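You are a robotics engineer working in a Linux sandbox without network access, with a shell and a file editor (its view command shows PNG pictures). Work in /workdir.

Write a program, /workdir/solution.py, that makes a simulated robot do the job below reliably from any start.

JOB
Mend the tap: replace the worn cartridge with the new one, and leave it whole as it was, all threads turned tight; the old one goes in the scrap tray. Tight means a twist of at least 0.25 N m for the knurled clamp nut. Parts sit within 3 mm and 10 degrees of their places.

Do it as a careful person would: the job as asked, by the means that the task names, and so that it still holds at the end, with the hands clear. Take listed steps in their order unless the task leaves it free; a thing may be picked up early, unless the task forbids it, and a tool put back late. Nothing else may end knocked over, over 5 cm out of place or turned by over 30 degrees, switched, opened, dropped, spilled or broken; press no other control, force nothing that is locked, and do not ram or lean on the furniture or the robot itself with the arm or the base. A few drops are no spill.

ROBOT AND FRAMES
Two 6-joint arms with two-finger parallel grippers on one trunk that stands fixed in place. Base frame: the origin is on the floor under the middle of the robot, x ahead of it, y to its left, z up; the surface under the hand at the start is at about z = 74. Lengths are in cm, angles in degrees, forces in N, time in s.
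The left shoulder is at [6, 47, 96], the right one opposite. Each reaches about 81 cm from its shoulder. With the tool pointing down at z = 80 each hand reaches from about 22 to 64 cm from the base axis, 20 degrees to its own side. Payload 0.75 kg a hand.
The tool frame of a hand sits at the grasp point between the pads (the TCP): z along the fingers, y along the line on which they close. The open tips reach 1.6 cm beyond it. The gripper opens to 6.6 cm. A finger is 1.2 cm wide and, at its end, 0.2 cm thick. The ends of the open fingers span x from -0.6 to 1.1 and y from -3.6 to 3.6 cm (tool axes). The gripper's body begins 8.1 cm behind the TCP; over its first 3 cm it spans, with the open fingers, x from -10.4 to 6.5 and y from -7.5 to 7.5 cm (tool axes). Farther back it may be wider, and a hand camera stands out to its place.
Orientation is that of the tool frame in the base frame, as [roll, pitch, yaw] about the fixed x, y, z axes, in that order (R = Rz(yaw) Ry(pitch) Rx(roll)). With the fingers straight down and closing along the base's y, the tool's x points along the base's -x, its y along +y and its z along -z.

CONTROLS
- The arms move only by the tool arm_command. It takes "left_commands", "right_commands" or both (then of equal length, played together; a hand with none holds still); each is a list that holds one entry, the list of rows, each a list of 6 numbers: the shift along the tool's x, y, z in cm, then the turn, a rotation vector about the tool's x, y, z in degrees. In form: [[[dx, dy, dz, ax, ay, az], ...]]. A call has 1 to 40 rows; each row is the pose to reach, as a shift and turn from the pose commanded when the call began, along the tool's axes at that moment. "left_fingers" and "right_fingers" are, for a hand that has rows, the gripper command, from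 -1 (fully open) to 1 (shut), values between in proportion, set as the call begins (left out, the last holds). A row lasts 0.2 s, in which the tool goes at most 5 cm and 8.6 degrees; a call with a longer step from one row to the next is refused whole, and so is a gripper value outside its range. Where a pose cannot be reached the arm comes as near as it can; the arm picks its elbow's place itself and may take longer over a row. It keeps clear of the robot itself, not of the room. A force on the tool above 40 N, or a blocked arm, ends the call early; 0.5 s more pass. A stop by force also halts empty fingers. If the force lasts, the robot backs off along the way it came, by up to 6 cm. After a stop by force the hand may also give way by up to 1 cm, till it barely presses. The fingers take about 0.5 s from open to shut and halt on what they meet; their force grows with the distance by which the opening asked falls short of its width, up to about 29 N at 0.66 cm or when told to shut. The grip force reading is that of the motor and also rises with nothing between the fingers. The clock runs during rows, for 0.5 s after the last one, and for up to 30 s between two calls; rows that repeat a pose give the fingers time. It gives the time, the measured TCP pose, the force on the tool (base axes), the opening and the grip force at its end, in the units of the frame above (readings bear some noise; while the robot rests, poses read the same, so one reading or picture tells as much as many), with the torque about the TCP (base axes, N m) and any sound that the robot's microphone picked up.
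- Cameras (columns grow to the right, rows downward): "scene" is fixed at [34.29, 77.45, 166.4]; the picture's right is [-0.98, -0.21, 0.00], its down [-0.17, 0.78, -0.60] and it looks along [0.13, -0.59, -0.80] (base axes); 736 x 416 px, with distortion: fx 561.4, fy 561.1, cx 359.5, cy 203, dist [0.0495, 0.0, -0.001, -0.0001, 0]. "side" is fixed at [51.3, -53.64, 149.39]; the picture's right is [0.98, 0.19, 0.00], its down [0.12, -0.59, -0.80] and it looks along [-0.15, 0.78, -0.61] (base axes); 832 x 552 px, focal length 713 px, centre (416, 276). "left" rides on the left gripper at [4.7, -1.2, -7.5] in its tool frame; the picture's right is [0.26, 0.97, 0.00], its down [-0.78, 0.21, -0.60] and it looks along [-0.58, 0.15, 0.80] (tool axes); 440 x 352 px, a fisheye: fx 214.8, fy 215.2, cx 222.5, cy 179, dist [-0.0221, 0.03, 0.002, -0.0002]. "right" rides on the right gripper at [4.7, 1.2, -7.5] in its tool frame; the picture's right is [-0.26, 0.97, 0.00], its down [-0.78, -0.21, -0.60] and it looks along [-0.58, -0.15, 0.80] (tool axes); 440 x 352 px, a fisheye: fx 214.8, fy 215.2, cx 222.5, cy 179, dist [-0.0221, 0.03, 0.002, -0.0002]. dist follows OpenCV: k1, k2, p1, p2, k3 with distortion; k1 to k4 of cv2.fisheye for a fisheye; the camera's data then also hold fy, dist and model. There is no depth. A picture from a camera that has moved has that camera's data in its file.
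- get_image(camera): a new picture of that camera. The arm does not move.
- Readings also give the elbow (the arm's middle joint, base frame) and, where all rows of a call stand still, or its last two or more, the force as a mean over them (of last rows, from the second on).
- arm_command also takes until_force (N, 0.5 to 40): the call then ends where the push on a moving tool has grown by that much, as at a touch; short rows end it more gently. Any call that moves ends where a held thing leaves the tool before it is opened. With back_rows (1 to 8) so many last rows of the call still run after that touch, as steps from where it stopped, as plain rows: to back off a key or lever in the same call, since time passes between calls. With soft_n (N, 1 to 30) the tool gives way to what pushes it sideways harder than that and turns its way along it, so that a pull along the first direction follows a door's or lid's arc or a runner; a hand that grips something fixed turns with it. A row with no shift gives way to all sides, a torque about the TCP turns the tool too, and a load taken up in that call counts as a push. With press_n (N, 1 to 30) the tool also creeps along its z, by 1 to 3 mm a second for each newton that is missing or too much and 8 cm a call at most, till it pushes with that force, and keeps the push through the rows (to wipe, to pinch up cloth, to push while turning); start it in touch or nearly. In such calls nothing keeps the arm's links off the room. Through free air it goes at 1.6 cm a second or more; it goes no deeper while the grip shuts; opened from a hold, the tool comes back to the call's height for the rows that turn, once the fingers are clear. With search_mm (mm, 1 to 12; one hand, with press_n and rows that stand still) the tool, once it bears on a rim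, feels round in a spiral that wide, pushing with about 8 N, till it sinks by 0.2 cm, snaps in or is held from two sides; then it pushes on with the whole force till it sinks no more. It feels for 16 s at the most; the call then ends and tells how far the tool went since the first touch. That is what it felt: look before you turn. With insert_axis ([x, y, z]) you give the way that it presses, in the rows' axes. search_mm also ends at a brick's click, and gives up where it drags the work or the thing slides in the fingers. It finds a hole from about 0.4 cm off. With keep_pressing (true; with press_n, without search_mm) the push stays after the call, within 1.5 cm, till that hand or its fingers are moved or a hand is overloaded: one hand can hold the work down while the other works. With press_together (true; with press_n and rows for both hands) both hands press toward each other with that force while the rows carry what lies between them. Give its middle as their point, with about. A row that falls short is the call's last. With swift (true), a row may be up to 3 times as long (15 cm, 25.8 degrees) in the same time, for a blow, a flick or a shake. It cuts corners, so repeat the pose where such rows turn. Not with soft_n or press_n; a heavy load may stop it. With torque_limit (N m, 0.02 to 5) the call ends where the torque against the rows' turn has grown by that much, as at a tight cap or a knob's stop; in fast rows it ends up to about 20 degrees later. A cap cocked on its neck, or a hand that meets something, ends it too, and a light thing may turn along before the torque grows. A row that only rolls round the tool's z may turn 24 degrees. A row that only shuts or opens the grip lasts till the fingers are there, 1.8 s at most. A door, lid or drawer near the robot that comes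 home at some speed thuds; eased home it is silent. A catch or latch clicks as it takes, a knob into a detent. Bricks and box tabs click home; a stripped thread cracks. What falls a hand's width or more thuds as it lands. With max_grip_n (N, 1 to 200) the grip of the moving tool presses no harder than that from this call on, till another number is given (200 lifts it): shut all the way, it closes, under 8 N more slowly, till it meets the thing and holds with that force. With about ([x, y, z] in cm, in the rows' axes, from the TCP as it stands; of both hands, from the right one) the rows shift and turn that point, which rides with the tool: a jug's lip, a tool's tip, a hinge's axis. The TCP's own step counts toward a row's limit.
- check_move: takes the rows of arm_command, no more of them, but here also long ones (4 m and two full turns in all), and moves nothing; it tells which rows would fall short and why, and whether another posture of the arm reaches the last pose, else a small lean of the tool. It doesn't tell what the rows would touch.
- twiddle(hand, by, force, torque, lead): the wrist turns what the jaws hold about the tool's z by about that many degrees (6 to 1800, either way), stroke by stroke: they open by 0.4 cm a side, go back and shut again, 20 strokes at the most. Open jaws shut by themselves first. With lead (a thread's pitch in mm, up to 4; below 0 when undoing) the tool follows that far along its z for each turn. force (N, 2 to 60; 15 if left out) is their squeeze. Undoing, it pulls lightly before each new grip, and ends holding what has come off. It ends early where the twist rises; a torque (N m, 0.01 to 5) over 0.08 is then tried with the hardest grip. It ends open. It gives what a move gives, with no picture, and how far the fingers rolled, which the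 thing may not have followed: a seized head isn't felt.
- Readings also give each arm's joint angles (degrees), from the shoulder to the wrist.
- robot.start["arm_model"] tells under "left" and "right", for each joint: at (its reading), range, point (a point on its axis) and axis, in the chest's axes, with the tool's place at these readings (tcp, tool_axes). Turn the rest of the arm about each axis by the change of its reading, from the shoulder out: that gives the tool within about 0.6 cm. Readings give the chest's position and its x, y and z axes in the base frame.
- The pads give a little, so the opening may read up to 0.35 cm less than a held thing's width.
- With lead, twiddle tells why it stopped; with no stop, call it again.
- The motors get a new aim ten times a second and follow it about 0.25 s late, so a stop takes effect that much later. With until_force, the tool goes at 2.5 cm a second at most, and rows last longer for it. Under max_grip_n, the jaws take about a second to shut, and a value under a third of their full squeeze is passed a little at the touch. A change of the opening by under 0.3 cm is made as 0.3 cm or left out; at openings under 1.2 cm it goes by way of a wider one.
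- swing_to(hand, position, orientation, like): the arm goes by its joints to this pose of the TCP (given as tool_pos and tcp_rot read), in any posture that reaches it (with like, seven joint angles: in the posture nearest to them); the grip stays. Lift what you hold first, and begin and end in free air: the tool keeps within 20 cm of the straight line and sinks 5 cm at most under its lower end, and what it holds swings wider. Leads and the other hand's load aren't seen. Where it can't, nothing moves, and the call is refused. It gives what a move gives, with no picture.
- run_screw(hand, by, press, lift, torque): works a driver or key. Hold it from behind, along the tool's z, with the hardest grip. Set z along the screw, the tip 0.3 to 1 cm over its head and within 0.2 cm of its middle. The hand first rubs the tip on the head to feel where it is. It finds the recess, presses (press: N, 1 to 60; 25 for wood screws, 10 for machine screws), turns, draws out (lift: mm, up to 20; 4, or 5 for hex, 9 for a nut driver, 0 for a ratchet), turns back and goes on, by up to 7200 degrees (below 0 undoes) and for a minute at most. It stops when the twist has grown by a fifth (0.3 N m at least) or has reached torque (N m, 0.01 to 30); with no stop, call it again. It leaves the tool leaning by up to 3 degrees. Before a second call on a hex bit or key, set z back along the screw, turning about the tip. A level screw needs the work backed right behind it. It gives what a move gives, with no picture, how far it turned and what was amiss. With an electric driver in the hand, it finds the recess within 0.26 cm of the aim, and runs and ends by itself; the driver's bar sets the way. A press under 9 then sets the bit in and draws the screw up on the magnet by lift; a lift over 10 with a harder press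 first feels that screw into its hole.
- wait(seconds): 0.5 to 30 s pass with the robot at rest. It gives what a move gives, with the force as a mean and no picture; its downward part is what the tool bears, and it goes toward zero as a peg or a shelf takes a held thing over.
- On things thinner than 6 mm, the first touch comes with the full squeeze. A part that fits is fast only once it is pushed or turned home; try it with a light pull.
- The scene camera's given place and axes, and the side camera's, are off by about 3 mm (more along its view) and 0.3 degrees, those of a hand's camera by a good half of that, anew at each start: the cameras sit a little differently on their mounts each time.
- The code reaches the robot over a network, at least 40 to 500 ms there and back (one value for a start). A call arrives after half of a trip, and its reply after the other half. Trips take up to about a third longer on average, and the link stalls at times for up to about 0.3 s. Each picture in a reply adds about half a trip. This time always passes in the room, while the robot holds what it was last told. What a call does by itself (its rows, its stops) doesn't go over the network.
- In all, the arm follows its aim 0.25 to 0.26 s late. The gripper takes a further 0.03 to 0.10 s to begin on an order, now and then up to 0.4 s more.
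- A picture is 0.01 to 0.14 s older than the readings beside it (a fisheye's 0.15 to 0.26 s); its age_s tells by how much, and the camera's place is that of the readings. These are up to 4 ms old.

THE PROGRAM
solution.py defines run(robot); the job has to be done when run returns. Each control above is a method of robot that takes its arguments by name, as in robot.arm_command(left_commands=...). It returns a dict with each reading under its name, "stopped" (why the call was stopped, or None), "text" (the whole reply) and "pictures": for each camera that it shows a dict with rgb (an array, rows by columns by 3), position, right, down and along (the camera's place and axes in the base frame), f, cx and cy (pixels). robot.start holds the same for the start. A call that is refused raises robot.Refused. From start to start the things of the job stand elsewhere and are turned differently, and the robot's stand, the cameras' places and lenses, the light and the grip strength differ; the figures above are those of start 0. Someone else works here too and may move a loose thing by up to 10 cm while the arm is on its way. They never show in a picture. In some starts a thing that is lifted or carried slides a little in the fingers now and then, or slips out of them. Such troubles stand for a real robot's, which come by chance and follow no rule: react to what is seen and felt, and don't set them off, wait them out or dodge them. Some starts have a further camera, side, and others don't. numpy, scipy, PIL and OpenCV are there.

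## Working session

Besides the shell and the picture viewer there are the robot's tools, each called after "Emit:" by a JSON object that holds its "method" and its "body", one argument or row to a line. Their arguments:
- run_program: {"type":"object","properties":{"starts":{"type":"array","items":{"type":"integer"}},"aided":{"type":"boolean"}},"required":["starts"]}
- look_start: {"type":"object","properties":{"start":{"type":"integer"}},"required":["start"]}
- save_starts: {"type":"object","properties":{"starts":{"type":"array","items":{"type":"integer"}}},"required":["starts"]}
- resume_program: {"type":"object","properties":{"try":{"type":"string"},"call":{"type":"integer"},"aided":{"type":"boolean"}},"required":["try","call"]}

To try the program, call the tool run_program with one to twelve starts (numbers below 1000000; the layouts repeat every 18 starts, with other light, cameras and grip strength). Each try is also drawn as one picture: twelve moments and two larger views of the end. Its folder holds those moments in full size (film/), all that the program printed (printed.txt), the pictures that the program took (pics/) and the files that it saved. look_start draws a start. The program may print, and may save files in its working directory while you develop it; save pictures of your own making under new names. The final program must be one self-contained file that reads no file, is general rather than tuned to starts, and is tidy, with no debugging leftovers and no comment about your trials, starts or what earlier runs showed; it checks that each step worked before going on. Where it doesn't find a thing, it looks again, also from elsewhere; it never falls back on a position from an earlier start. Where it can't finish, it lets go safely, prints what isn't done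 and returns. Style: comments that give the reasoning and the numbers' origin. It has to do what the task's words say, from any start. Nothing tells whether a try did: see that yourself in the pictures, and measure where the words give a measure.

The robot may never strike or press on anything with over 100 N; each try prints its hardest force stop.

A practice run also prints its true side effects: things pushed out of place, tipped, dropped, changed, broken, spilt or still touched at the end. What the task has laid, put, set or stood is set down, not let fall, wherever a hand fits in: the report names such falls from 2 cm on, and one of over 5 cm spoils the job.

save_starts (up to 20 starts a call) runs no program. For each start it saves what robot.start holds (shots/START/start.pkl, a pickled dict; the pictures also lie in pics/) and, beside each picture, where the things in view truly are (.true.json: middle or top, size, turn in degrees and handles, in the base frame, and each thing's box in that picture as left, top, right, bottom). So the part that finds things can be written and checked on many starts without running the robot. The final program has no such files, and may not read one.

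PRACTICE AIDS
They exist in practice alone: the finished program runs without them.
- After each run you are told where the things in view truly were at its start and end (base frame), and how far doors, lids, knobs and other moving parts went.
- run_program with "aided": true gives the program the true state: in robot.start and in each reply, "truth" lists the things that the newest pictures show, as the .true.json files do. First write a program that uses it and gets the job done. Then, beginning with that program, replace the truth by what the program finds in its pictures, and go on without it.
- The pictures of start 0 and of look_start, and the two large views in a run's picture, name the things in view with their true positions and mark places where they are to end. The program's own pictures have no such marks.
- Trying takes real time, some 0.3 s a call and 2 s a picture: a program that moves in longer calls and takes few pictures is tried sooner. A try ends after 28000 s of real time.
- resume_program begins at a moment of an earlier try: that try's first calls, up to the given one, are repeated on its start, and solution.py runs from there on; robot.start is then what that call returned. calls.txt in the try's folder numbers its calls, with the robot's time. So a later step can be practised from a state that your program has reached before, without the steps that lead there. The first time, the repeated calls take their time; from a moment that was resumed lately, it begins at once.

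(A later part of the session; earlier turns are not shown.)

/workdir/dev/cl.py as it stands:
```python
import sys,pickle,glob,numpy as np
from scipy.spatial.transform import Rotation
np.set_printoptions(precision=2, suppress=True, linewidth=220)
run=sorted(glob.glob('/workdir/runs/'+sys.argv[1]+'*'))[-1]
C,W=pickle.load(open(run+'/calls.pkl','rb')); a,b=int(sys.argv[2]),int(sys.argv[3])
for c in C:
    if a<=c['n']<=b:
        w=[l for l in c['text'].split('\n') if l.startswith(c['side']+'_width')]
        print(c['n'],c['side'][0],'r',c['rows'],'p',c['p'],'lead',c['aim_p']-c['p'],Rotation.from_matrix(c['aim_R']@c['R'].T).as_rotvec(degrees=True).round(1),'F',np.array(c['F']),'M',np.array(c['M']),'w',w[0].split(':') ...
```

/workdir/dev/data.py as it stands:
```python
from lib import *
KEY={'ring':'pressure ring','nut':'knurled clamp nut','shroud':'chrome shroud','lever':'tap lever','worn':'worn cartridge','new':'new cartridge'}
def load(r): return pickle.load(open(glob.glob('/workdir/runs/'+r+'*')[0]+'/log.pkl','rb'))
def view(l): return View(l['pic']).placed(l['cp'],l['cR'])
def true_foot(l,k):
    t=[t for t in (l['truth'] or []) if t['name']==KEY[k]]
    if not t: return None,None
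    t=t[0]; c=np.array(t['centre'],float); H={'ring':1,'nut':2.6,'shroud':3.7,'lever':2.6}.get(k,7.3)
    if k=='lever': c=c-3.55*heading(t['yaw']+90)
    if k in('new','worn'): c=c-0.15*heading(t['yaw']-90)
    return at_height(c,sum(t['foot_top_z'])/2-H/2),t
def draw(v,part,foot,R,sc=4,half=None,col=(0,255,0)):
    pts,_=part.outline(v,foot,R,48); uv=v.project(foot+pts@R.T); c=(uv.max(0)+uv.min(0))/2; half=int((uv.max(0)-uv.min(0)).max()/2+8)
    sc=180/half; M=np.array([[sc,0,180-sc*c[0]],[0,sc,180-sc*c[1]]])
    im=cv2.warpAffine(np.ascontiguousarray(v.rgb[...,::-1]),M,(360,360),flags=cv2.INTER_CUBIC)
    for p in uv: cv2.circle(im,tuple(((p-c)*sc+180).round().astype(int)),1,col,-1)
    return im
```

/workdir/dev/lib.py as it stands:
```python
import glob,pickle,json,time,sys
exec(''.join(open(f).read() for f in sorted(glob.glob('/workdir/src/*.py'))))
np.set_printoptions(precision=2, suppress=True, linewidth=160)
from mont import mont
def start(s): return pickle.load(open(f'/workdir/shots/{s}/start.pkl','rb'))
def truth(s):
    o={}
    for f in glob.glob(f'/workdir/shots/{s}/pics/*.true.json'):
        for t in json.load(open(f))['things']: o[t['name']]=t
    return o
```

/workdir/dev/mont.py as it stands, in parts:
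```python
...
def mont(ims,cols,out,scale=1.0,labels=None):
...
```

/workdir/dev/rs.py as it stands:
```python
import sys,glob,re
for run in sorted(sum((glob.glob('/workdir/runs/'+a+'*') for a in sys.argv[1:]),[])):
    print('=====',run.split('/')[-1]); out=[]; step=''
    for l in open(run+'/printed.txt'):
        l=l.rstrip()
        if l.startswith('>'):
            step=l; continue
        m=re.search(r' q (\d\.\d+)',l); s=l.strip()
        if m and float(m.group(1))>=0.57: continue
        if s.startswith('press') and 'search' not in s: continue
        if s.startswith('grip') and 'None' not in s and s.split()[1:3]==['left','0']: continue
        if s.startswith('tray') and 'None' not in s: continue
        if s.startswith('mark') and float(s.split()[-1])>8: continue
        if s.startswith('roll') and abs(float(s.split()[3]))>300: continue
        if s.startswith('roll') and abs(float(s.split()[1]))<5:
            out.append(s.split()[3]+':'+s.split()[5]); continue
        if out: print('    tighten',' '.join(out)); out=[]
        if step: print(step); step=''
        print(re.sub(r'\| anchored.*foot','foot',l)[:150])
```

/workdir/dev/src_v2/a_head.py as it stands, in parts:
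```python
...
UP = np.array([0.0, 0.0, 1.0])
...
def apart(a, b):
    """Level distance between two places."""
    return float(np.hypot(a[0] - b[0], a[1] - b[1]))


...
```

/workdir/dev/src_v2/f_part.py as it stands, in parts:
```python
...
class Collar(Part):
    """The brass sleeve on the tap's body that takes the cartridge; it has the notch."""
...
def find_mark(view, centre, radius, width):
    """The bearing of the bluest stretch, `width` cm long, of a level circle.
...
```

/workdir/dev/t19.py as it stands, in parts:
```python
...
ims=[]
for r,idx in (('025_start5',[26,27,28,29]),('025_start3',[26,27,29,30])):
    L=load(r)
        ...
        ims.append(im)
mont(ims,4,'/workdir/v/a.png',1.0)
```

Emit:
{"method": "run_program", "body": {
  "starts": [23,21,19,29],
  "aided": true
}}

```text
start 23: the program ran to its end; ended at 907 s after 436 calls; force stops 0; side effects: none; picture: runs/026_start23/film.png
truly, at the start (base frame, cm): new cartridge middle [58.1, -3.1, 77.6], turned 28.0 degrees; chrome shroud middle [49.0, 15.0, 87.0], turned -90.0 degrees; tap lever middle [52.6, 15.0, 90.2], turned -90.0 degrees; mixer scrap top [52.5, -20.4, 74.4], turned -103.0 degrees; scrap tray middle [52.5, -20.4, 75.2], turned -103.0 degrees
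truly, at the end (base frame, cm): new cartridge middle [48.9, 15.0, 86.9], turned -87.0 degrees; chrome shroud middle [49.0, 15.0, 87.0], turned -89.0 degrees; tap lever middle [52.6, 15.0, 90.2], turned -90.0 degrees; worn cartridge middle [52.7, -20.3, 78.0], turned 128.0 degrees; mixer scrap top [52.5, -20.4, 74.4], turned -103.0 degrees
z74.0
    grip left 0 calls 8 w 5.48 j6 -0 held [0.45 0.   2.5 ] F [ 0.8 -1.7  6.4]
> put_on shroud n 388 t 798 wall 1126
    fit 49 shroud q 0.71 [48.91 15.69 93.96] d [-0.   -0.    0.08] tilt 2.3 yaw 0.7 T [48.8, 15.7] y-89 t2 z93.8
    fit 49 shroud q 0.70 [48.9  15.64 93.99] d [-0.   -0.05  0.11] tilt 2.8 yaw 0.8 T [48.8, 15.7] y-89 t2 z93.8
    press 4   4s d [ 0.09 -0.12 -1.78] F [ 1.7 -1.1  1.4] | anchored d [-0.01  0.   -0.04] F [ 5.8 -4.3  0.9] foot [48.97 15.15 86.71] w 5.48
    press 7  {'search_mm': 4} 20s d [ 0.06  0.07 -1.79] F [-4.   1.8 10.5] | anchored d [-0.01 -0.01  0.03] F [ 6.3 -5.3  4.4] foot [49.06 15.16 84.96] w 5.48
    press 15  {'soft_n': 3} 4s d [ 0.07 -0.06 -0.08] F [-2.5  1.7 17.2] | anchored d [-0.05  0.01  0.12] F [ 4.8 -4.   5. ] foot [49.12 15.09 85.  ] w 5.48
    press 30  {'soft_n': 3} 4s d [ 0.05  0.02 -0.87] F [-6.4  5.3 23.7] | anchored d [-0.04 -0.01  0.04] F [ 3.6 -3.   2.1] foot [49.08 15.13 84.17] w 5.46
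> check_seat shroud n 405 t 848 wall 1238
    fit 50 shroud q 0.75 [49.03 15.16 85.06] d [ 0.12 -0.15  0.89] tilt 0.5 yaw -3.2 T [49.0, 15.0] y-89 t0 z85.1
> pick_up lever n 407 t 850 wall 1241
    fit 51 lever q 0.75 [41.95 33.91 73.95] d [-0.   -0.01 -0.05] tilt 0.3 yaw 0.4 T [45.4, 34.0] y-90 t0 z74.0
    fit 52 lever q 0.86 [42.01 33.91 73.96] d [ 0.06 -0.01  0.01] tilt 0.1 yaw 0.4 T [45.4, 34.0] y-90 t0 z74.0
    grip left 0 calls 7 w 4.07 j6 20 held [ 0.17 -0.01  1.96] F [0.2 0.3 3.2]
> put_on lever n 419 t 870 wall 1265
    fit 53 lever q 0.74 [48.84 15.93 94.99] d [0.07 0.02 0.02] tilt 0.2 yaw -0.7 T [52.3, 15.8] y-91 t0 z95.0
    fit 53 lever q 0.79 [48.82 15.95 95.01] d [0.04 0.05 0.04] tilt 0.8 yaw -0.7 T [52.3, 15.8] y-91 t0 z95.0
    press 4   4s d [ 0.15 -0.14 -1.25] F [ 3.1 -2.1  2.4] | anchored d [-0.02 -0.01 -0.12] F [ 7.3 -5.   0.7] foot [49.05 15.11 89.84] w 4.07
    press 15  {'soft_n': 3} 4s d [ 0.1  -0.03 -0.94] F [ 1.3 -0.7 15.1] | anchored d [-0.03  0.    0.07] F [ 3.9 -2.8  4.4] foot [49.17 15.06 88.97] w 4.07
    press 30  {'soft_n': 3} 4s d [ 0.07  0.04 -0.48] F [-0.5  0.9 33.7] | anchored d [-0.1   0.02  0.07] F [-0.6  0.3 -3.8] foot [49.22 15.11 88.56] w 4.07
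> check_seat lever n 433 t 898 wall 1320
    fit 54 lever q 0.86 [49.05 15.13 88.75] d [ 0.14 -0.18  0.19] tilt 1.3 yaw -0.0 T [52.6, 15.0] y-90 t0 z88.9
The tap is mended, and the worn cartridge is in the scrap tray.
> leave n 435 t 899 wall 1324
wall 1330 {'swing_to': (28, 51), 'get_image': (56, 52), 'arm_command': (352, 1184)}

start 21: the program ran to its end; ended at 1075 s after 547 calls; force stops 1, the hardest at 40 N; side effects: none; picture: runs/026_start21/film.png
truly, at the start (base frame, cm): new cartridge middle [60.7, 5.7, 77.6], turned 14.0 degrees; chrome shroud middle [49.0, 20.0, 87.0], turned -90.0 degrees; tap lever middle [52.6, 20.0, 90.2], turned -90.0 degrees; mixer scrap top [41.4, -5.4, 74.4], turned -24.0 degrees; scrap tray middle [41.4, -5.4, 75.2], turned -24.0 degrees
truly, at the end (base frame, cm): new cartridge middle [48.9, 20.0, 86.9], turned -90.0 degrees; chrome shroud middle [49.0, 20.0, 87.0], turned -111.0 degrees; tap lever middle [52.6, 19.9, 90.2], turned -91.0 degrees; worn cartridge middle [41.5, -4.9, 78.0], turned 141.0 degrees; mixer scrap top [41.4, -5.4, 74.4], turned -24.0 degrees
0.11  0.06] tilt 0.9 yaw 7.4 T [49.0, 20.6] y-107 t2 z92.8
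    press 4   4s d [ 0.01  0.   -0.61] F [-0.5  0.5 11.4] | anchored d [-0.11  0.1  -0.16] F [ 3.9 -2.   0.3] foot [49.13 20.09 87.74] w 5.51
    press 7  {'search_mm': 4} 20s d [ 0.08  0.19 -2.74] F [-1.8  2.1  9.5] | anchored d [-0.01  0.    0.03] F [ 3.9 -2.4  3.2] foot [49.27 20.24 85.03] w 5.51
    press 15  {'soft_n': 3} 4s d [ 0.08 -0.04 -0.06] F [-3.   1.9 15.4] | anchored d [-0.05  0.02  0.04] F [ 2.5 -1.8  4.6] foot [49.33 20.2  85.01] w 5.51
    press 30  {'soft_n': 3} 4s d [ 0.03 -0.01 -0.59] F [-7.8  4.2 26.2] | anchored d [-0.04  0.    0.04] F [ 6.3 -2.8  2.2] foot [49.29 20.21 84.46] w 5.51
> check_seat shroud n 514 t 1001 wall 1539
    fit 65 shroud q 0.70 [49.22 20.07 85.21] d [0.01 0.11 0.75] tilt 1.2 yaw 4.7 T [49.0, 20.0] y-111 t0 z85.1
> pick_up lever n 516 t 1003 wall 1542
    fit 66 lever q 0.74 [41.72 37.54 73.98] d [-0.01  0.01 -0.02] tilt 0.1 yaw -2.7 T [45.1, 37.5] y-93 t0 z74.0
    fit 67 lever q 0.83 [41.75 37.63 73.95] d [ 0.03  0.09 -0.03] tilt 0.2 yaw -2.7 T [45.1, 37.5] y-93 t0 z74.0
    grip left 0 calls 7 w 4.08 j6 10 held [0.24 0.02 1.97] F [-3.   0.3  1. ]
> put_on lever n 528 t 1022 wall 1564
    fit 68 lever q 0.81 [49.26 20.48 94.93] d [0.05 0.01 0.08] tilt 0.2 yaw 3.9 T [52.6, 20.6] y-87 t1 z94.9
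    fit 68 lever q 0.83 [49.28 20.5  94.93] d [0.06 0.02 0.07] tilt 0.5 yaw 3.9 T [52.6, 20.6] y-87 t1 z94.9
    press 4   4s d [-0.02  0.05 -0.81] F [-4.   3.1 -1.2] | anchored d [-0.07  0.04 -0.1 ] F [ 3.8 -2.2 -1.1] foot [49.18 20.04 90.28] w 4.08
    press 7  {'search_mm': 4} 20s d [ 0.    0.01 -1.37] F [ 3.   3.1 11.5] | anchored d [-0.01  0.03  0.03] F [ 4.2 -1.9  4.4] foot [49.21 20.08 88.94] w 4.06
    press 15  {'soft_n': 3} 4s d [ 0.02  0.02 -0.06] F [-0.9  1.  15. ] | anchored d [-0.03  0.03  0.06] F [ 3.1 -2.4  4.5] foot [49.23 20.11 88.94] w 4.06
   STOP 542 stopped in row 9 (left hand): the force on the tool passed its limit at 40 N (the readings are from after the stop)
    press 30  {'soft_n': 3} 3s d [ 0.04  0.07 -0.41] F [-0.9 -0.7  5.7] | anchored d [-0.01  0.01  0.01] F [ 7.  -4.   4.5] foot [49.33 20.17 88.54] w 4.08
> check_seat lever n 544 t 1067 wall 1665
    fit 69 lever q 0.91 [49.16 20.02 88.95] d [-0.04  0.05  0.42] tilt 0.4 yaw -0.8 T [52.6, 19.9] y-91 t0 z88.9
The tap is mended, and the worn cartridge is in the scrap tray.
> leave n 546 t 1069 wall 1668
wall 1674 {'get_image': (71, 61), 'swing_to': (41, 72), 'arm_command': (435, 1482)}

start 19: the program ran to its end; ended at 709 s after 415 calls; force stops 0; side effects: none; picture: runs/026_start19/film.png
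truly, at the start (base frame, cm): new cartridge middle [45.5, 9.1, 77.6], turned -112.0 degrees; chrome shroud middle [54.0, 20.0, 87.0], turned -90.0 degrees; tap lever middle [57.6, 20.0, 90.2], turned -90.0 degrees; mixer scrap top [46.9, -8.2, 74.4], turned -70.0 degrees; scrap tray middle [46.9, -8.2, 75.2], turned -70.0 degrees
truly, at the end (base frame, cm): new cartridge middle [53.9, 20.0, 86.9], turned -89.0 degrees; chrome shroud middle [54.0, 20.0, 87.0], turned -91.0 degrees; tap lever middle [57.5, 20.0, 90.2], turned -91.0 degrees; worn cartridge middle [47.0, -7.9, 78.0], turned 145.0 degrees; mixer scrap top [46.9, -8.2, 74.4], turned -70.0 degrees
{'soft_n': 3} 3s d [ 0.01  0.   -0.08] F [-2.4  1.6 16.2] | anchored d [-0.04  0.02  0.1 ] F [ 6.9 -3.1  4.6] foot [54.06 20.1  85.31] w 5.47
    press 30  {'soft_n': 3} 4s d [ 0.02  0.03 -0.92] F [-4.9  3.2 29.7] | anchored d [-0.05 -0.02  0.04] F [ 3.9 -2.   2.7] foot [54.07 20.08 84.43] w 5.47
> check_seat shroud n 369 t 640 wall 946
    fit 45 shroud q 0.67 [54.12 20.28 85.07] d [0.03 0.05 0.64] tilt 0.6 yaw 0.2 T [54.0, 20.0] y-91 t0 z85.1
> pick_up lever n 371 t 642 wall 948
    fit 46 lever q 0.76 [46.12 38.03 73.98] d [-0.01  0.01 -0.02] tilt 0.2 yaw 0.9 T [49.5, 38.0] y-89 t0 z74.0
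    grip left 0 calls 5 w 6.55 j6 16 held None F [0.6 0.  5. ]
something was in the way to the lever; trying again
> recover lever n 380 t 656 wall 965
> pick_up lever n 382 t 658 wall 968
    fit 47 lever q 0.00 [46.12 38.03 74.  ] d [0. 0. 0.] tilt 0.0 yaw 0.9 T [42.2, 34.9] y-90 t0 z74.0
    fit 47 lever q 0.18 [56.59 25.99 74.  ] d [ 10.47 -12.04   0.  ] tilt 0.1 yaw 7.3 T [42.2, 34.9] y-90 t0 z74.0
> seek lever n 384 t 659 wall 970
    fit 48 lever q 0.62 [38.91 34.97 73.99] d [-11.11  -2.18  -0.01] tilt 0.0 yaw -0.1 T [42.2, 34.9] y-90 t0 z74.0
    fit 49 lever q 0.80 [38.92 34.95 73.97] d [ 0.01 -0.02 -0.03] tilt 0.2 yaw -0.2 T [42.2, 34.9] y-90 t0 z74.0
    fit 50 lever q 0.87 [38.97 35.02 74.01] d [0.05 0.07 0.03] tilt 0.1 yaw -0.1 T [42.2, 34.9] y-90 t0 z74.0
    grip left 0 calls 8 w 4.07 j6 23 held [ 0.15 -0.02  1.93] F [-1.7  0.7  4.6]
> put_on lever n 398 t 677 wall 991
    fit 51 lever q 0.80 [53.64 20.62 95.1 ] d [0.02 0.05 0.03] tilt 0.1 yaw -1.9 T [57.0, 20.3] y-92 t0 z95.1
    fit 51 lever q 0.82 [53.62 20.63 95.12] d [-0.    0.06  0.05] tilt 0.6 yaw -1.9 T [57.0, 20.3] y-92 t0 z95.1
    press 4   3s d [ 0.08  0.   -1.94] F [ 5.7 -2.7 11.5] | anchored d [-0.01  0.01  0.03] F [ 3.4 -3.3  4.7] foot [54.16 20.23 89.  ] w 4.07
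    press 15  {'soft_n': 3} 3s d [ 0.02  0.01 -0.07] F [-1.  -0.1 15.3] | anchored d [-0.04  0.02  0.09] F [ 5.2 -3.5  4.7] foot [54.18 20.24 89.02] w 4.07
    press 30  {'soft_n': 3} 4s d [ 0.08 -0.02 -0.47] F [-8.1  3.8 29.2] | anchored d [-0.04  0.    0.04] F [ 4.6 -3.2  3.4] foot [54.29 20.23 88.59] w 4.07
> check_seat lever n 412 t 701 wall 1033
    fit 52 lever q 0.84 [54.16 20.24 88.66] d [0.07 0.01 0.07] tilt 0.8 yaw -0.7 T [57.5, 20.0] y-91 t0 z88.9
The tap is mended, and the worn cartridge is in the scrap tray.
> leave n 414 t 702 wall 1035
wall 1041 {'get_image': (54, 37), 'swing_to': (24, 36), 'arm_command': (337, 924)}

start 29: the program ran to its end; ended at 842 s after 438 calls; force stops 0; side effects: none; picture: runs/026_start29/film.png
truly, at the start (base frame, cm): new cartridge middle [58.3, 11.7, 77.6], turned -111.0 degrees; chrome shroud middle [49.0, 25.0, 87.0], turned -90.0 degrees; tap lever middle [52.6, 25.0, 90.2], turned -90.0 degrees; mixer scrap top [47.0, -2.1, 74.4], turned -79.0 degrees; scrap tray middle [47.0, -2.1, 75.2], turned -79.0 degrees
truly, at the end (base frame, cm): new cartridge middle [48.9, 25.0, 86.9], turned -89.0 degrees; chrome shroud middle [49.0, 25.0, 87.0], turned -92.0 degrees; tap lever middle [52.5, 25.0, 90.2], turned -91.0 degrees; worn cartridge middle [47.5, -1.8, 78.0], turned 148.0 degrees; mixer scrap top [47.0, -2.1, 74.4], turned -79.0 degrees
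0.06] tilt 0.4 yaw -57.7 T [34.1, 49.8] y-148 t0 z74.0
    fit 48 shroud q 0.74 [34.29 49.76 74.1 ] d [-0.   -0.05  0.04] tilt 0.5 yaw -57.7 T [34.1, 49.8] y-148 t0 z74.0
    grip left 0 calls 8 w 5.44 j6 2 held [0.42 0.01 2.58] F [ 1.4 -0.2  6. ]
> put_on shroud n 392 t 763 wall 1167
    fit 49 shroud q 0.66 [49.35 25.45 93.71] d [-0.04 -0.02  0.03] tilt 2.5 yaw 0.7 T [49.2, 25.3] y-90 t2 z93.5
    fit 49 shroud q 0.65 [49.38 25.42 93.73] d [-0.01 -0.05  0.05] tilt 3.1 yaw 0.7 T [49.2, 25.3] y-90 t2 z93.5
    press 4   4s d [ 0.05  0.05 -2.43] F [1.  0.  1.5] | anchored d [-0.07  0.   -0.18] F [ 5.4 -2.4 -0.4] foot [49.14 25.19 85.99] w 5.44
    press 15  {'soft_n': 3} 4s d [ 0.03  0.02 -0.89] F [-6.9  3.1 11.8] | anchored d [-0.02  0.    0.01] F [ 3.6 -0.9  2.8] foot [49.2  25.18 85.11] w 5.44
    press 30  {'soft_n': 3} 4s d [ 0.07 -0.03 -0.97] F [-11.2   5.8  28. ] | anchored d [-0.04 -0.01  0.02] F [-0.3 -0.6  3.4] foot [49.18 25.16 84.16] w 5.41
> check_seat shroud n 407 t 791 wall 1227
    fit 50 shroud q 0.70 [49.17 25.33 85.08] d [0.   0.07 0.92] tilt 0.6 yaw 0.8 T [49.0, 25.0] y-92 t0 z85.1
> pick_up lever n 409 t 792 wall 1230
    fit 51 lever q 0.70 [42.11 44.08 73.96] d [ 0.    0.03 -0.04] tilt 0.2 yaw -0.4 T [45.5, 43.9] y-90 t0 z74.0
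    fit 52 lever q 0.85 [42.16 44.02 73.97] d [ 0.05 -0.07  0.01] tilt 0.1 yaw -0.2 T [45.5, 43.9] y-90 t0 z74.0
    grip left 0 calls 7 w 4.08 j6 7 held [ 0.35 -0.    2.11] F [-2.7  1.2  1.4]
> put_on lever n 421 t 810 wall 1252
    fit 53 lever q 0.84 [48.93 25.62 94.73] d [0.04 0.03 0.04] tilt 0.2 yaw 0.5 T [52.3, 25.3] y-90 t0 z94.8
    fit 53 lever q 0.81 [48.91 25.63 94.74] d [0.01 0.04 0.05] tilt 0.8 yaw 0.5 T [52.3, 25.3] y-90 t0 z94.8
    press 4   3s d [ 0.03  0.02 -2.18] F [ 0.1 -0.6  3.2] | anchored d [ 0.02 -0.01 -0.01] F [ 2.4 -1.3  2.1] foot [49.18 25.24 88.95] w 4.08
    press 15  {'soft_n': 3} 3s d [0.05 0.02 0.  ] F [-3.2  2.  15.3] | anchored d [-0.02  0.01  0.02] F [ 4.6 -2.2  4. ] foot [49.24 25.27 88.96] w 4.08
    press 30  {'soft_n': 3} 4s d [ 0.16  0.03 -0.63] F [-5.9  2.2 35.8] | anchored d [-0.05  0.    0.02] F [ 2.  -1.9  3.5] foot [49.44 25.29 88.34] w 4.08
> check_seat lever n 435 t 835 wall 1305
    fit 54 lever q 0.76 [49.18 25.25 88.81] d [ 0.01 -0.01  0.47] tilt 0.2 yaw -0.4 T [52.5, 25.0] y-91 t0 z88.9
The tap is mended, and the worn cartridge is in the scrap tray.
> leave n 437 t 836 wall 1307
wall 1313 {'get_image': (56, 40), 'swing_to': (31, 50), 'arm_command': (351, 1173)}
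```

```bash
cd /workdir; python3 dev/rs.py 026 | sed 's/ wall [0-9]*$//' | cut -c1-190; grep -h BREAK runs/026*/printed.txt
```

```text
===== 026_start19
> take_off clamp nut n 59 t 106
    BREAK as built free cw 0.03 ccw 0.00 0.0:-0.09 0.1:-0.13 0.2:-0.30 0.9:-0.31 1.1:-0.32 2.0:-0.30 2.6:-0.27 3.8:-0.23
> pick_up worn cartridge n 156 t 290
    grip right 0 calls 7 w 2.05 j6 7 held [-0.01 -0.    5.07] F [-1.2 -3.7  4.4]
    fit 23 worn car q 0.56 [47.   -7.47 80.94] d [0.07 0.04 0.04] tilt 0.6 yaw -136.4 T [47.0, -7.7] y143 t1 z80.9
> pick_up pressure ring n 220 t 406
      look 32 left score 0.78 [0.33 0.29 0.01] [-0.    1.5  -0.79]
> screw_on n 270 t 483
   STOP 299 stopped in row 14 (left hand): the torque grew by the amount asked
    roll -319.9 -> -169.3 Mz -0.13 p [54.08 20.14 86.93] F [ 0.3 -0.7  0.2] w 4.9
    tighten 0.0:0.26 -0.1:0.59
    BREAK mine free cw -0.02 ccw 0.00 0.0:-0.03 0.0:-0.13 0.0:-0.19 0.1:-0.26 0.2:-0.41 0.4:-0.49 1.3:-0.45 2.0:-0.41 3.2:-0.30 3.5:-0.34 4.7:-0.23
> screw_on n 321 t 571
   STOP 332 stopped in row 3 (left hand): the torque grew by the amount asked
    roll -322.7 -> -13.5 Mz -0.16 p [54.05 20.18 87.77] F [ 1.9 -0.5  1. ] w 4.9
    tighten 0.0:0.31 -0.3:0.51
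> pick_up lever n 371 t 642
    grip left 0 calls 5 w 6.55 j6 16 held None F [0.6 0.  5. ]
something was in the way to the lever; trying again
> pick_up lever n 382 t 658
    fit 47 lever q 0.00 [46.12 38.03 74.  ] d [0. 0. 0.] tilt 0.0 yaw 0.9 T [42.2, 34.9] y-90 t0 z74.0
    fit 47 lever q 0.18 [56.59 25.99 74.  ] d [ 10.47 -12.04   0.  ] tilt 0.1 yaw 7.3 T [42.2, 34.9] y-90 t0 z74.0
> check_seat lever n 412 t 701
The tap is mended, and the worn cartridge is in the scrap tray.
> leave n 414 t 702
wall 1041 {'get_image': (54, 37), 'swing_to': (24, 36), 'arm_command': (337, 924)}
===== 026_start21
> take_off clamp nut n 65 t 130
    BREAK as built free cw -0.02 ccw -0.04 0.0:-0.04 0.1:-0.07 0.1:-0.25 0.3:-0.30 1.0:-0.31 1.7:-0.22 2.2:-0.27 2.7:-0.27 3.9:-0.23
> pick_up worn cartridge n 166 t 335
    grip right 0 calls 8 w 2.05 j6 3 held [0.51 0.01 5.14] F [3.9 5.9 6.6]
> pick_up new cartridge n 195 t 404
    grip left 33 calls 9 w 3.33 j6 -3 held None F [1.1 0.5 2.6]
the new cartridge was not gripped; trying again
> pick_up new cartridge n 211 t 428
    grip left 33 calls 8 w 2.05 j6 -2 held [2.52 0.   4.52] F [-0.1  0.2  3.2]
> put_on new cartridge n 250 t 490
   STOP 261 stopped in row 2 (left hand): it sank and bears again, or is held from two sides
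    press 7  {'search_mm': 4} 10s d [-0.2   0.44 -1.78] F [ 1.7 -1.3  2.8] foot [49.26 20.24 84.7 ] w 2.05
> put_on pressure ring n 283 t 558
   STOP 294 stopped in row 2 (left hand): it sank and bears again, or is held from two sides
    press 7  {'search_mm': 4} 15s d [ 0.1   0.09 -2.35] F [ 0.5 -0.3  6.6] foot [49.29 20.17 86.18] w 3.72
> put_on clamp nut n 311 t 617
   STOP 312 stopped in row 7 (left hand): the held thing left the tool
the clamp nut slipped; trying again
> pick_up clamp nut n 314 t 623
    fit 44 clamp nu q 0.00 [33.16 33.68 74.01] d [0.36 2.04 0.01] tilt 0.0 yaw -157.6 T [33.6, 35.0] y-89 t0 z74.0
      look 46 left score 0.65 [ 0.34 -0.24 -0.13] [ 2.54  0.16 -4.31]
> screw_on n 341 t 666
   STOP 364 stopped in row 14 (left hand): the torque grew by the amount asked
    roll -319.8 -> -172.2 Mz -0.08 p [49.18 20.06 88.46] F [-0.1  0.7 -0.4] w 4.94
    tighten -0.1:0.43 -0.5:0.47 -0.4:0.55
    BREAK mine free cw 0.03 ccw 0.03 0.0:-0.02 0.1:-0.09 0.2:-0.26 0.5:-0.35 0.6:-0.31 0.9:-0.36 1.6:-0.42 1.8:-0.47 2.8:-0.39 4.1:-0.34
> screw_on n 386 t 757
   STOP 397 stopped in row 3 (left hand): the torque grew by the amount asked
    roll -319.0 -> -16.4 Mz -0.36 p [49.35 19.48 88.21] F [ 4.7 -4.  -2.1] w 4.86
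    tighten -0.2:0.2 -1.7:0.31 -2.1:0.32 -1.4:0.33 -1.3:0.38 -1.0:0.4 -1.3:0.39 -0.9:0.43 -1.0:0.49 -0.7:0.5 -0.8:0.51
> put_on shroud n 429 t 816
   STOP 440 stopped in row 2 (left hand): it sank and bears again, or is held from two sides
    press 7  {'search_mm': 4} 6s d [-0.04  0.11 -0.63] F [ 1.7 -0.8  3.1] foot [49.06 19.96 87.24] w 5.49
the shroud did not find its way in; trying again
> stand_aside shroud n 443 t 845
    fit 55 shroud q 0.44 [36.78 30.48 93.13] d [ 0.11 -0.03  0.02] tilt 1.3 yaw -86.0 T [36.4, 30.6] y-179 t10 z92.5
    fit 55 shroud q 0.54 [36.15 30.8  92.34] d [-0.52  0.29 -0.76] tilt 5.6 yaw -86.2 T [36.4, 30.6] y-179 t10 z92.5
> put_on shroud n 463 t 880
   STOP 474 stopped in row 2 (left hand): it sank and bears again, or is held from two sides
    press 7  {'search_mm': 4} 14s d [-0.22  0.07 -0.56] F [ 2.6 -1.3  2.7] foot [48.91 19.84 87.33] w 5.41
the shroud did not find its way in; trying again
> stand_aside shroud n 477 t 917
    fit 60 shroud q 0.41 [36.45 30.63 92.91] d [-0.21  0.07 -0.29] tilt 0.6 yaw -84.0 T [36.4, 30.6] y175 t18 z91.6
> put_on shroud n 497 t 952
    press 7  {'search_mm': 4} 20s d [ 0.08  0.19 -2.74] F [-1.8  2.1  9.5] foot [49.27 20.24 85.03] w 5.51
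> put_on lever n 528 t 1022
    press 7  {'search_mm': 4} 20s d [ 0.    0.01 -1.37] F [ 3.   3.1 11.5] foot [49.21 20.08 88.94] w 4.06
   STOP 542 stopped in row 9 (left hand): the force on the tool passed its limit at 40 N (the readings are from after the stop)
> check_seat lever n 544 t 1067
The tap is mended, and the worn cartridge is in the scrap tray.
> leave n 546 t 1069
wall 1674 {'get_image': (71, 61), 'swing_to': (41, 72), 'arm_command': (435, 1482)}
===== 026_start23
> survey n 0 t 0
    tray None T [52.5, -20.4] y-103 t0 z74.0
> take_off clamp nut n 59 t 124
    BREAK as built free cw 0.00 ccw -0.06 0.0:-0.12 0.1:-0.23 0.2:-0.31 0.5:-0.32 1.5:-0.29 2.4:-0.25 2.9:-0.22 3.1:-0.24 3.9:-0.25
> pick_up worn cartridge n 166 t 349
    grip right 0 calls 7 w 2.05 j6 -0 held [ 0.23 -0.01  5.3 ] F [-0.4 -1.5  4.1]
> read_notch n 190 t 405
    mark -173.3 clarity 3.3
> pick_up new cartridge n 195 t 422
    grip right 33 calls 8 w 2.05 j6 -0 held [2.67 0.02 4.48] F [-0.3 -0.6  3.1]
> screw_on n 307 t 648
   STOP 332 stopped in row 14 (left hand): the torque grew by the amount asked
    roll -319.8 -> -185.9 Mz -0.09 p [49.05 15.04 87.08] F [1.6 0.  0.8] w 4.88
    tighten -0.1:0.32 -1.4:0.38 -0.9:0.44 -0.8:0.51
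    BREAK mine free cw -0.02 ccw 0.01 0.0:-0.08 0.0:-0.20 0.0:-0.22 0.1:-0.30 0.2:-0.34 0.5:-0.44 1.3:-0.42 2.1:-0.38 2.8:-0.31 4.0:-0.28
> screw_on n 355 t 749
   STOP 366 stopped in row 3 (left hand): the torque grew by the amount asked
    roll -318.7 -> -6.7 Mz -0.1 p [48.9  15.34 87.83] F [ 3.7 -2.4  0.7] w 4.91
    tighten 0.0:0.42 -0.3:0.51
> put_on shroud n 388 t 798
    press 7  {'search_mm': 4} 20s d [ 0.06  0.07 -1.79] F [-4.   1.8 10.5] foot [49.06 15.16 84.96] w 5.48
> check_seat lever n 433 t 898
The tap is mended, and the worn cartridge is in the scrap tray.
> leave n 435 t 899
wall 1330 {'swing_to': (28, 51), 'get_image': (56, 52), 'arm_command': (352, 1184)}
===== 026_start29
> take_off clamp nut n 62 t 121
    BREAK as built free cw -0.01 ccw 0.02 0.1:-0.09 0.1:-0.17 0.2:-0.25 0.3:-0.25 1.2:-0.30 2.0:-0.26 2.4:-0.26 3.4:-0.22 4.0:-0.20
> pick_up worn cartridge n 163 t 320
    grip right 15 calls 9 w 2.07 j6 -1 held [ 1.5  -0.    5.05] F [-1.9 -2.6  1.5]
> read_notch n 189 t 370
    mark 179.9 clarity 4.0
> pick_up new cartridge n 194 t 386
    grip left 15 calls 8 w 2.04 j6 2 held [1.35 0.04 5.12] F [-9.2  5.7  0.8]
> put_on new cartridge n 235 t 451
    press 7  {'search_mm': 4} 19s d [-0.09  0.06 -1.44] F [11.1 -7.1  6.1] foot [49.21 25.15 84.59] w 2.07
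> put_on pressure ring n 269 t 525
    press 7  {'search_mm': 4} 20s d [-0.08  0.01 -2.08] F [-5.5  5.2  9.5] foot [49.06 25.24 86.56] w 3.71
> pick_up clamp nut n 284 t 568
      look 41 left score 0.79 [ 0.19 -0.03  0.1 ] [ 0.35 -1.11 -2.31]
> put_on clamp nut n 297 t 588
    press 7  {'search_mm': 4} 19s d [ 0.1  -0.05 -0.72] F [-8.2  6.4 11. ] foot [49.17 25.21 85.85] w 4.86
> screw_on n 312 t 628
   STOP 337 stopped in row 15 (left hand): the torque grew by the amount asked
    roll -319.0 -> -186.3 Mz -0.11 p [49.2  25.22 87.33] F [-0.5  0.5  0.7] w 4.9
    tighten 0.0:0.27 -0.2:0.59
    BREAK mine free cw 0.02 ccw -0.01 0.0:-0.03 0.0:-0.23 0.1:-0.28 0.1:-0.36 0.2:-0.46 0.5:-0.51 0.8:-0.54 1.5:-0.48 2.5:-0.42 4.0:-0.34
> screw_on n 358 t 717
   STOP 369 stopped in row 3 (left hand): the torque grew by the amount asked
    roll -321.9 -> -11.4 Mz -0.1 p [49.2  25.25 88.11] F [ 4.3 -2.5  2.7] w 4.93
    tighten 0.0:0.37 -0.7:0.49 -0.6:0.52
> check_seat lever n 435 t 835
The tap is mended, and the worn cartridge is in the scrap tray.
> leave n 437 t 836
wall 1313 {'get_image': (56, 40), 'swing_to': (31, 50), 'arm_command': (351, 1173)}
    BREAK as built free cw 0.03 ccw 0.00 0.0:-0.09 0.1:-0.13 0.2:-0.30 0.9:-0.31 1.1:-0.32 2.0:-0.30 2.6:-0.27 3.8:-0.23
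    BREAK mine free cw -0.02 ccw 0.00 0.0:-0.03 0.0:-0.13 0.0:-0.19 0.1:-0.26 0.2:-0.41 0.4:-0.49 1.3:-0.45 2.0:-0.41 3.2:-0.30 3.5:-0.34 4.7:-0.23
    BREAK as built free cw -0.02 ccw -0.04 0.0:-0.04 0.1:-0.07 0.1:-0.25 0.3:-0.30 1.0:-0.31 1.7:-0.22 2.2:-0.27 2.7:-0.27 3.9:-0.23
    BREAK mine free cw 0.03 ccw 0.03 0.0:-0.02 0.1:-0.09 0.2:-0.26 0.5:-0.35 0.6:-0.31 0.9:-0.36 1.6:-0.42 1.8:-0.47 2.8:-0.39 4.1:-0.34
    BREAK as built free cw 0.00 ccw -0.06 0.0:-0.12 0.1:-0.23 0.2:-0.31 0.5:-0.32 1.5:-0.29 2.4:-0.25 2.9:-0.22 3.1:-0.24 3.9:-0.25
    BREAK mine free cw -0.02 ccw 0.01 0.0:-0.08 0.0:-0.20 0.0:-0.22 0.1:-0.30 0.2:-0.34 0.5:-0.44 1.3:-0.42 2.1:-0.38 2.8:-0.31 4.0:-0.28
    BREAK as built free cw -0.01 ccw 0.02 0.1:-0.09 0.1:-0.17 0.2:-0.25 0.3:-0.25 1.2:-0.30 2.0:-0.26 2.4:-0.26 3.4:-0.22 4.0:-0.20
    BREAK mine free cw 0.02 ccw -0.01 0.0:-0.03 0.0:-0.23 0.1:-0.28 0.1:-0.36 0.2:-0.46 0.5:-0.51 0.8:-0.54 1.5:-0.48 2.5:-0.42 4.0:-0.34
```

```bash
cd /workdir/dev && python3 cl.py 026_start21 308 314 | cut -c1-150; grep -n "" ../runs/026_start21/printed.txt | sed -n '/put_on new/,/pick_up clamp/p;/> put_on shroud/,/stand_aside/p' | cut -c1-170 | head -60; cat > t20.py <<'E'
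from data import *
ims=[]
for r in ('026_start23','026_start29','026_start21','026_start19','025_start3','025_start5','025_start8','024'):
    for l in load(r):
        if l['tag'].startswith('read_notch'):
            v=view(l); n,foot,R,a,h,t,q,f,Q=l['fits'][0]; im=draw(v,Collar(),f,Q); 
            m=find_mark(v,f+1.4*UP,1.95,0.9); cv2.putText(im,'%s q%.2f %.1f %.1f off%.1f'%(r[4:],q,*m,apart(v.p,f)),(5,350),0,0.5,(0,255,255),1); ims.append(im)
mont(ims,4,'/workdir/v/a.png',1.1)
E
python3 t20.py
```

```text
308 l r 2 p [33.66 31.47 76.29] lead [ 0.13 -0.14  0.23] [-0.1 -0.2  0.2] F [-1.4  0.8  0.8] M [-0.06 -0.14  0.03] w  6.6  
310 l r 2 p [33.56 31.46 76.27] lead [ 0.23 -0.13  0.25] [-0.2 -0.3  0.1] F [1.  0.8 2.8] M [ 0.02  0.09 -0.02] w  4.91 {'max_grip_n': 200, 'left_fing
311 l r 5 p [32.95 31.79 80.39] lead [ 0.84 -0.46  1.13] [-0.8 -1.5  0.1] F [ 0.2  0.  -5.6] M [-0.08 -0.12  0.07] w  4.91  
312 l r 12 p [32.71 31.81 90.24] lead [0. 0. 0.] [0. 0. 0.] F [-0.5  0.3 -0.3] M [-0.03 -0.06  0.02] w  0.0  stopped in row 7 (left hand): the held th
313 l r 2 p [32.71 31.81 90.24] lead [0. 0. 0.] [0. 0. 0.] F [-1.7  0.5  0.1] M [-0.02 -0.06  0.03] w  6.6 {'left_fingers': -1.0} 
314 l r 5 p [32.46 31.92 94.63] lead [ 0.25 -0.11  0.61] [-0.4 -1.  -0. ] F [ 1.5 -0.1 -3.1] M [-0.12 -0.11  0.06] w  6.6  
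99:> put_on new cartridge n 250 t 490 wall 665
100:    fit 36 new cart q 0.73 [48.87 20.26 90.77] d [ 0.02  0.08 -0.18] tilt 2.0 yaw -178.5 T [48.6, 20.0] y-88 t1 z90.8
101:    fit 36 new cart q 0.70 [48.89 20.28 90.8 ] d [ 0.04  0.11 -0.15] tilt 2.4 yaw -178.5 T [48.6, 20.0] y-88 t1 z90.8
102:    press 4   4s d [ 0.05  0.04 -0.75] F [-0.2 -0.1 12.4] | anchored d [-0.02  0.01  0.02] F [ 0.4 -0.3 -0.2] foot [49.31 19.84 86.48] w 2.05
103:   STOP 261 stopped in row 2 (left hand): it sank and bears again, or is held from two sides
104:    press 7  {'search_mm': 4} 10s d [-0.2   0.44 -1.78] F [ 1.7 -1.3  2.8] | anchored d [0.   0.01 0.  ] F [ 7.  -3.5  2.6] foot [49.26 20.24 84.7 ] w 2.05
105:    press 15  {'soft_n': 3} 4s d [ 0.04  0.02 -0.21] F [-3.   2.4 12.4] | anchored d [-0.02  0.01  0.02] F [ 6.5 -3.7  4.5] foot [49.37 20.22 84.51] w 2.05
106:    press 30  {'soft_n': 3} 4s d [ 0.11 -0.11 -1.37] F [-11.    6.4  24.6] | anchored d [-0.03  0.    0.04] F [ 6.3 -3.1  4.1] foot [49.63 19.98 83.2 ] w 2.13
107:    press 30  {'soft_n': 3} 4s d [ 0.02  0.05 -0.09] F [-8.3  5.1 28.4] | anchored d [-0.04  0.    0.04] F [ 4.6 -2.6  4.8] foot [49.78 19.94 83.17] w 2.18
108:> check_seat new cartridge n 269 t 535 wall 738
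109:    fit 37 new cart q 0.72 [49.17 19.96 83.49] d [-0.03 -0.    0.31] tilt 0.5 yaw 179.7 T [48.9, 20.0] y-90 t0 z83.3
110:> pick_up pressure ring n 271 t 537 wall 741
111:    fit 38 pressure q 0.91 [44.46 47.48 73.99] d [ 0.01 -0.01 -0.01] tilt 0.1 yaw -56.8 T [44.3, 47.8] y-148 t0 z74.0
112:    fit 39 pressure q 0.91 [44.48 47.5  74.  ] d [0.02 0.01 0.01] tilt 0.1 yaw -56.8 T [44.3, 47.8] y-148 t0 z74.0
113:    grip left 0 calls 7 w 3.72 j6 -2 held [0.55 0.01 1.88] F [-1.6  0.3  3.1]
114:> put_on pressure ring n 283 t 558 wall 764
115:    fit 40 pressure q 0.87 [49.52 21.07 93.77] d [0.03 0.07 0.03] tilt 3.2 yaw 3.7 T [49.3, 20.9] y-88 t3 z93.7
116:    fit 40 pressure q 0.90 [49.53 21.08 93.76] d [0.04 0.09 0.02] tilt 4.6 yaw 3.6 T [49.3, 20.9] y-88 t3 z93.7
117:    press 4   4s d [ 0.04  0.09 -1.2 ] F [-4.8  2.4  3.6] | anchored d [-0.08  0.06 -0.09] F [ 4.7 -2.5  2. ] foot [49.21 20.08 88.52] w 3.72
118:   STOP 294 stopped in row 2 (left hand): it sank and bears again, or is held from two sides
119:    press 7  {'search_mm': 4} 15s d [ 0.1   0.09 -2.35] F [ 0.5 -0.3  6.6] | anchored d [-0.02  0.01  0.01] F [ 6.4 -4.4  3.7] foot [49.29 20.17 86.18] w 3.72
120:> check_seat pressure ring n 296 t 594 wall 829
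121:    fit 41 pressure q 0.66 [49.23 20.05 86.77] d [0.02 0.09 0.59] tilt 0.1 yaw 0.8 T [49.1, 19.9] y-92 t0 z86.6
122:> pick_up clamp nut n 298 t 596 wall 832
174:> put_on shroud n 429 t 816 wall 1184
175:    fit 54 shroud q 0.66 [49.38 21.08 93.52] d [ 0.01 -0.02  0.01] tilt 2.7 yaw 7.0 T [49.1, 20.9] y-87 t3 z93.4
176:    fit 54 shroud q 0.71 [49.33 21.01 93.59] d [-0.03 -0.09  0.08] tilt 2.8 yaw 6.9 T [49.1, 20.9] y-87 t3 z93.4
177:    press 4   4s d [-0.03 -0.06 -0.75] F [-0.8  0.8  7.4] | anchored d [-0.03  0.02 -0.02] F [ 4.1 -3.2  2.8] foot [49.07 19.86 87.87] w 5.49
178:   STOP 440 stopped in row 2 (left hand): it sank and bears again, or is held from two sides
179:    press 7  {'search_mm': 4} 6s d [-0.04  0.11 -0.63] F [ 1.7 -0.8  3.1] | anchored d [-0.01  0.01  0.  ] F [ 6.9 -5.1  2.9] foot [49.06 19.96 87.24] w 5.49
180:the shroud did not find its way in; trying again
181:> recover shroud n 441 t 842 wall 1239
182:    press 30 up  4s d [-0.16 -0.1   4.82] F [ 1.6 -1.2 -3.8] | anchored d [-0.14  0.08 -0.17] F [ 5.4 -2.5  0.3] foot [48.71 19.97 91.89] w 5.49
183:> stand_aside shroud n 443 t 845 wall 1247
194:> put_on shroud n 463 t 880 wall 1299
195:    fit 59 shroud q 0.66 [49.27 20.81 92.65] d [-0.03 -0.01 -0.01] tilt 1.5 yaw 6.1 T [49.1, 20.6] y-92 t2 z92.6
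196:    fit 59 shroud q 0.71 [49.24 20.71 92.74] d [-0.05 -0.11  0.09] tilt 1.9 yaw 6.0 T [49.1, 20.6] y-92 t2 z92.6
197:    press 4   4s d [-0.08 -0.07 -0.64] F [ 1.  -1.5 10.5] | anchored d [-0.01  0.    0.02] F [ 5.2 -3.2  2.8] foot [49.09 19.78 87.89] w 5.43
198:   STOP 474 stopped in row 2 (left hand): it sank and bears again, or is held from two sides
199:    press 7  {'search_mm': 4} 14s d [-0.22  0.07 -0.56] F [ 2.6 -1.3  2.7] | anchored d [0.   0.01 0.  ] F [ 6.9 -3.6  2. ] foot [48.91 19.84 87.33] w 5.41
200:the shroud did not find its way in; trying again
201:> recover shroud n 475 t 913 wall 1375
202:    press 30 up  4s d [-0.25 -0.1   4.79] F [ 1.1 -0.6 -3.6] | anchored d [-0.12  0.1  -0.19] F [ 4.2 -3.3  0.7] foot [48.48 19.87 91.93] w 5.41
203:> stand_aside shroud n 477 t 917 wall 1382
214:> put_on shroud n 497 t 952 wall 1434
215:    fit 64 shroud q 0.66 [49.25 20.76 92.84] d [-0.01 -0.06  0.04] tilt 1.8 yaw 7.4 T [49.0, 20.6] y-107 t2 z92.8
216:    fit 64 shroud q 0.67 [49.21 20.71 92.86] d [-0.06 -0.11  0.06] tilt 0.9 yaw 7.4 T [49.0, 20.6] y-107 t2 z92.8
217:    press 4   4s d [ 0.01  0.   -0.61] F [-0.5  0.5 11.4] | anchored d [-0.11  0.1  -0.16] F [ 3.9 -2.   0.3] foot [49.13 20.09 87.74] w 5.51
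218:    press 7  {'search_mm': 4} 20s d [ 0.08  0.19 -2.74] F [-1.8  2.1  9.5] | anchored d [-0.01  0.    0.03] F [ 3.9 -2.4  3.2] foot [49.27 20.24 85.03] w 5.51
219:    press 15  {'soft_n': 3} 4s d [ 0.08 -0.04 -0.06] F [-3.   1.9 15.4] | anchored d [-0.05  0.02  0.04] F [ 2.5 -1.8  4.6] foot [49.33 20.2  85.01] w 5.51
220:    press 30  {'soft_n': 3} 4s d [ 0.03 -0.01 -0.59] F [-7.8  4.2 26.2] | anchored d [-0.04  0.    0.04] F [ 6.3 -2.8  2.2] foot [49.29 20.21 84.46] w 5.51
221:> check_seat shroud n 514 t 1001 wall 1539
222:    fit 65 shroud q 0.70 [49.22 20.07 85.21] d [0.01 0.11 0.75] tilt 1.2 yaw 4.7 T [49.0, 20.0] y-111 t0 z85.1
223:> pick_up lever n 516 t 1003 wall 1542
224:    fit 66 lever q 0.74 [41.72 37.54 73.98] d [-0.01  0.01 -0.02] tilt 0.1 yaw -2.7 T [45.1, 37.5] y-93 t0 z74.0
225:    fit 67 lever q 0.83 [41.75 37.63 73.95] d [ 0.03  0.09 -0.03] tilt 0.2 yaw -2.7 T [45.1, 37.5] y-93 t0 z74.0
226:    grip left 0 calls 7 w 4.08 j6 10 held [0.24 0.02 1.97] F [-3.   0.3  1. ]
227:> put_on lever n 528 t 1022 wall 1564
228:    fit 68 lever q 0.81 [49.26 20.48 94.93] d [0.05 0.01 0.08] tilt 0.2 yaw 3.9 T [52.6, 20.6] y-87 t1 z94.9
229:    fit 68 lever q 0.83 [49.28 20.5  94.93] d [0.06 0.02 0.07] tilt 0.5 yaw 3.9 T [52.6, 20.6] y-87 t1 z94.9
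```

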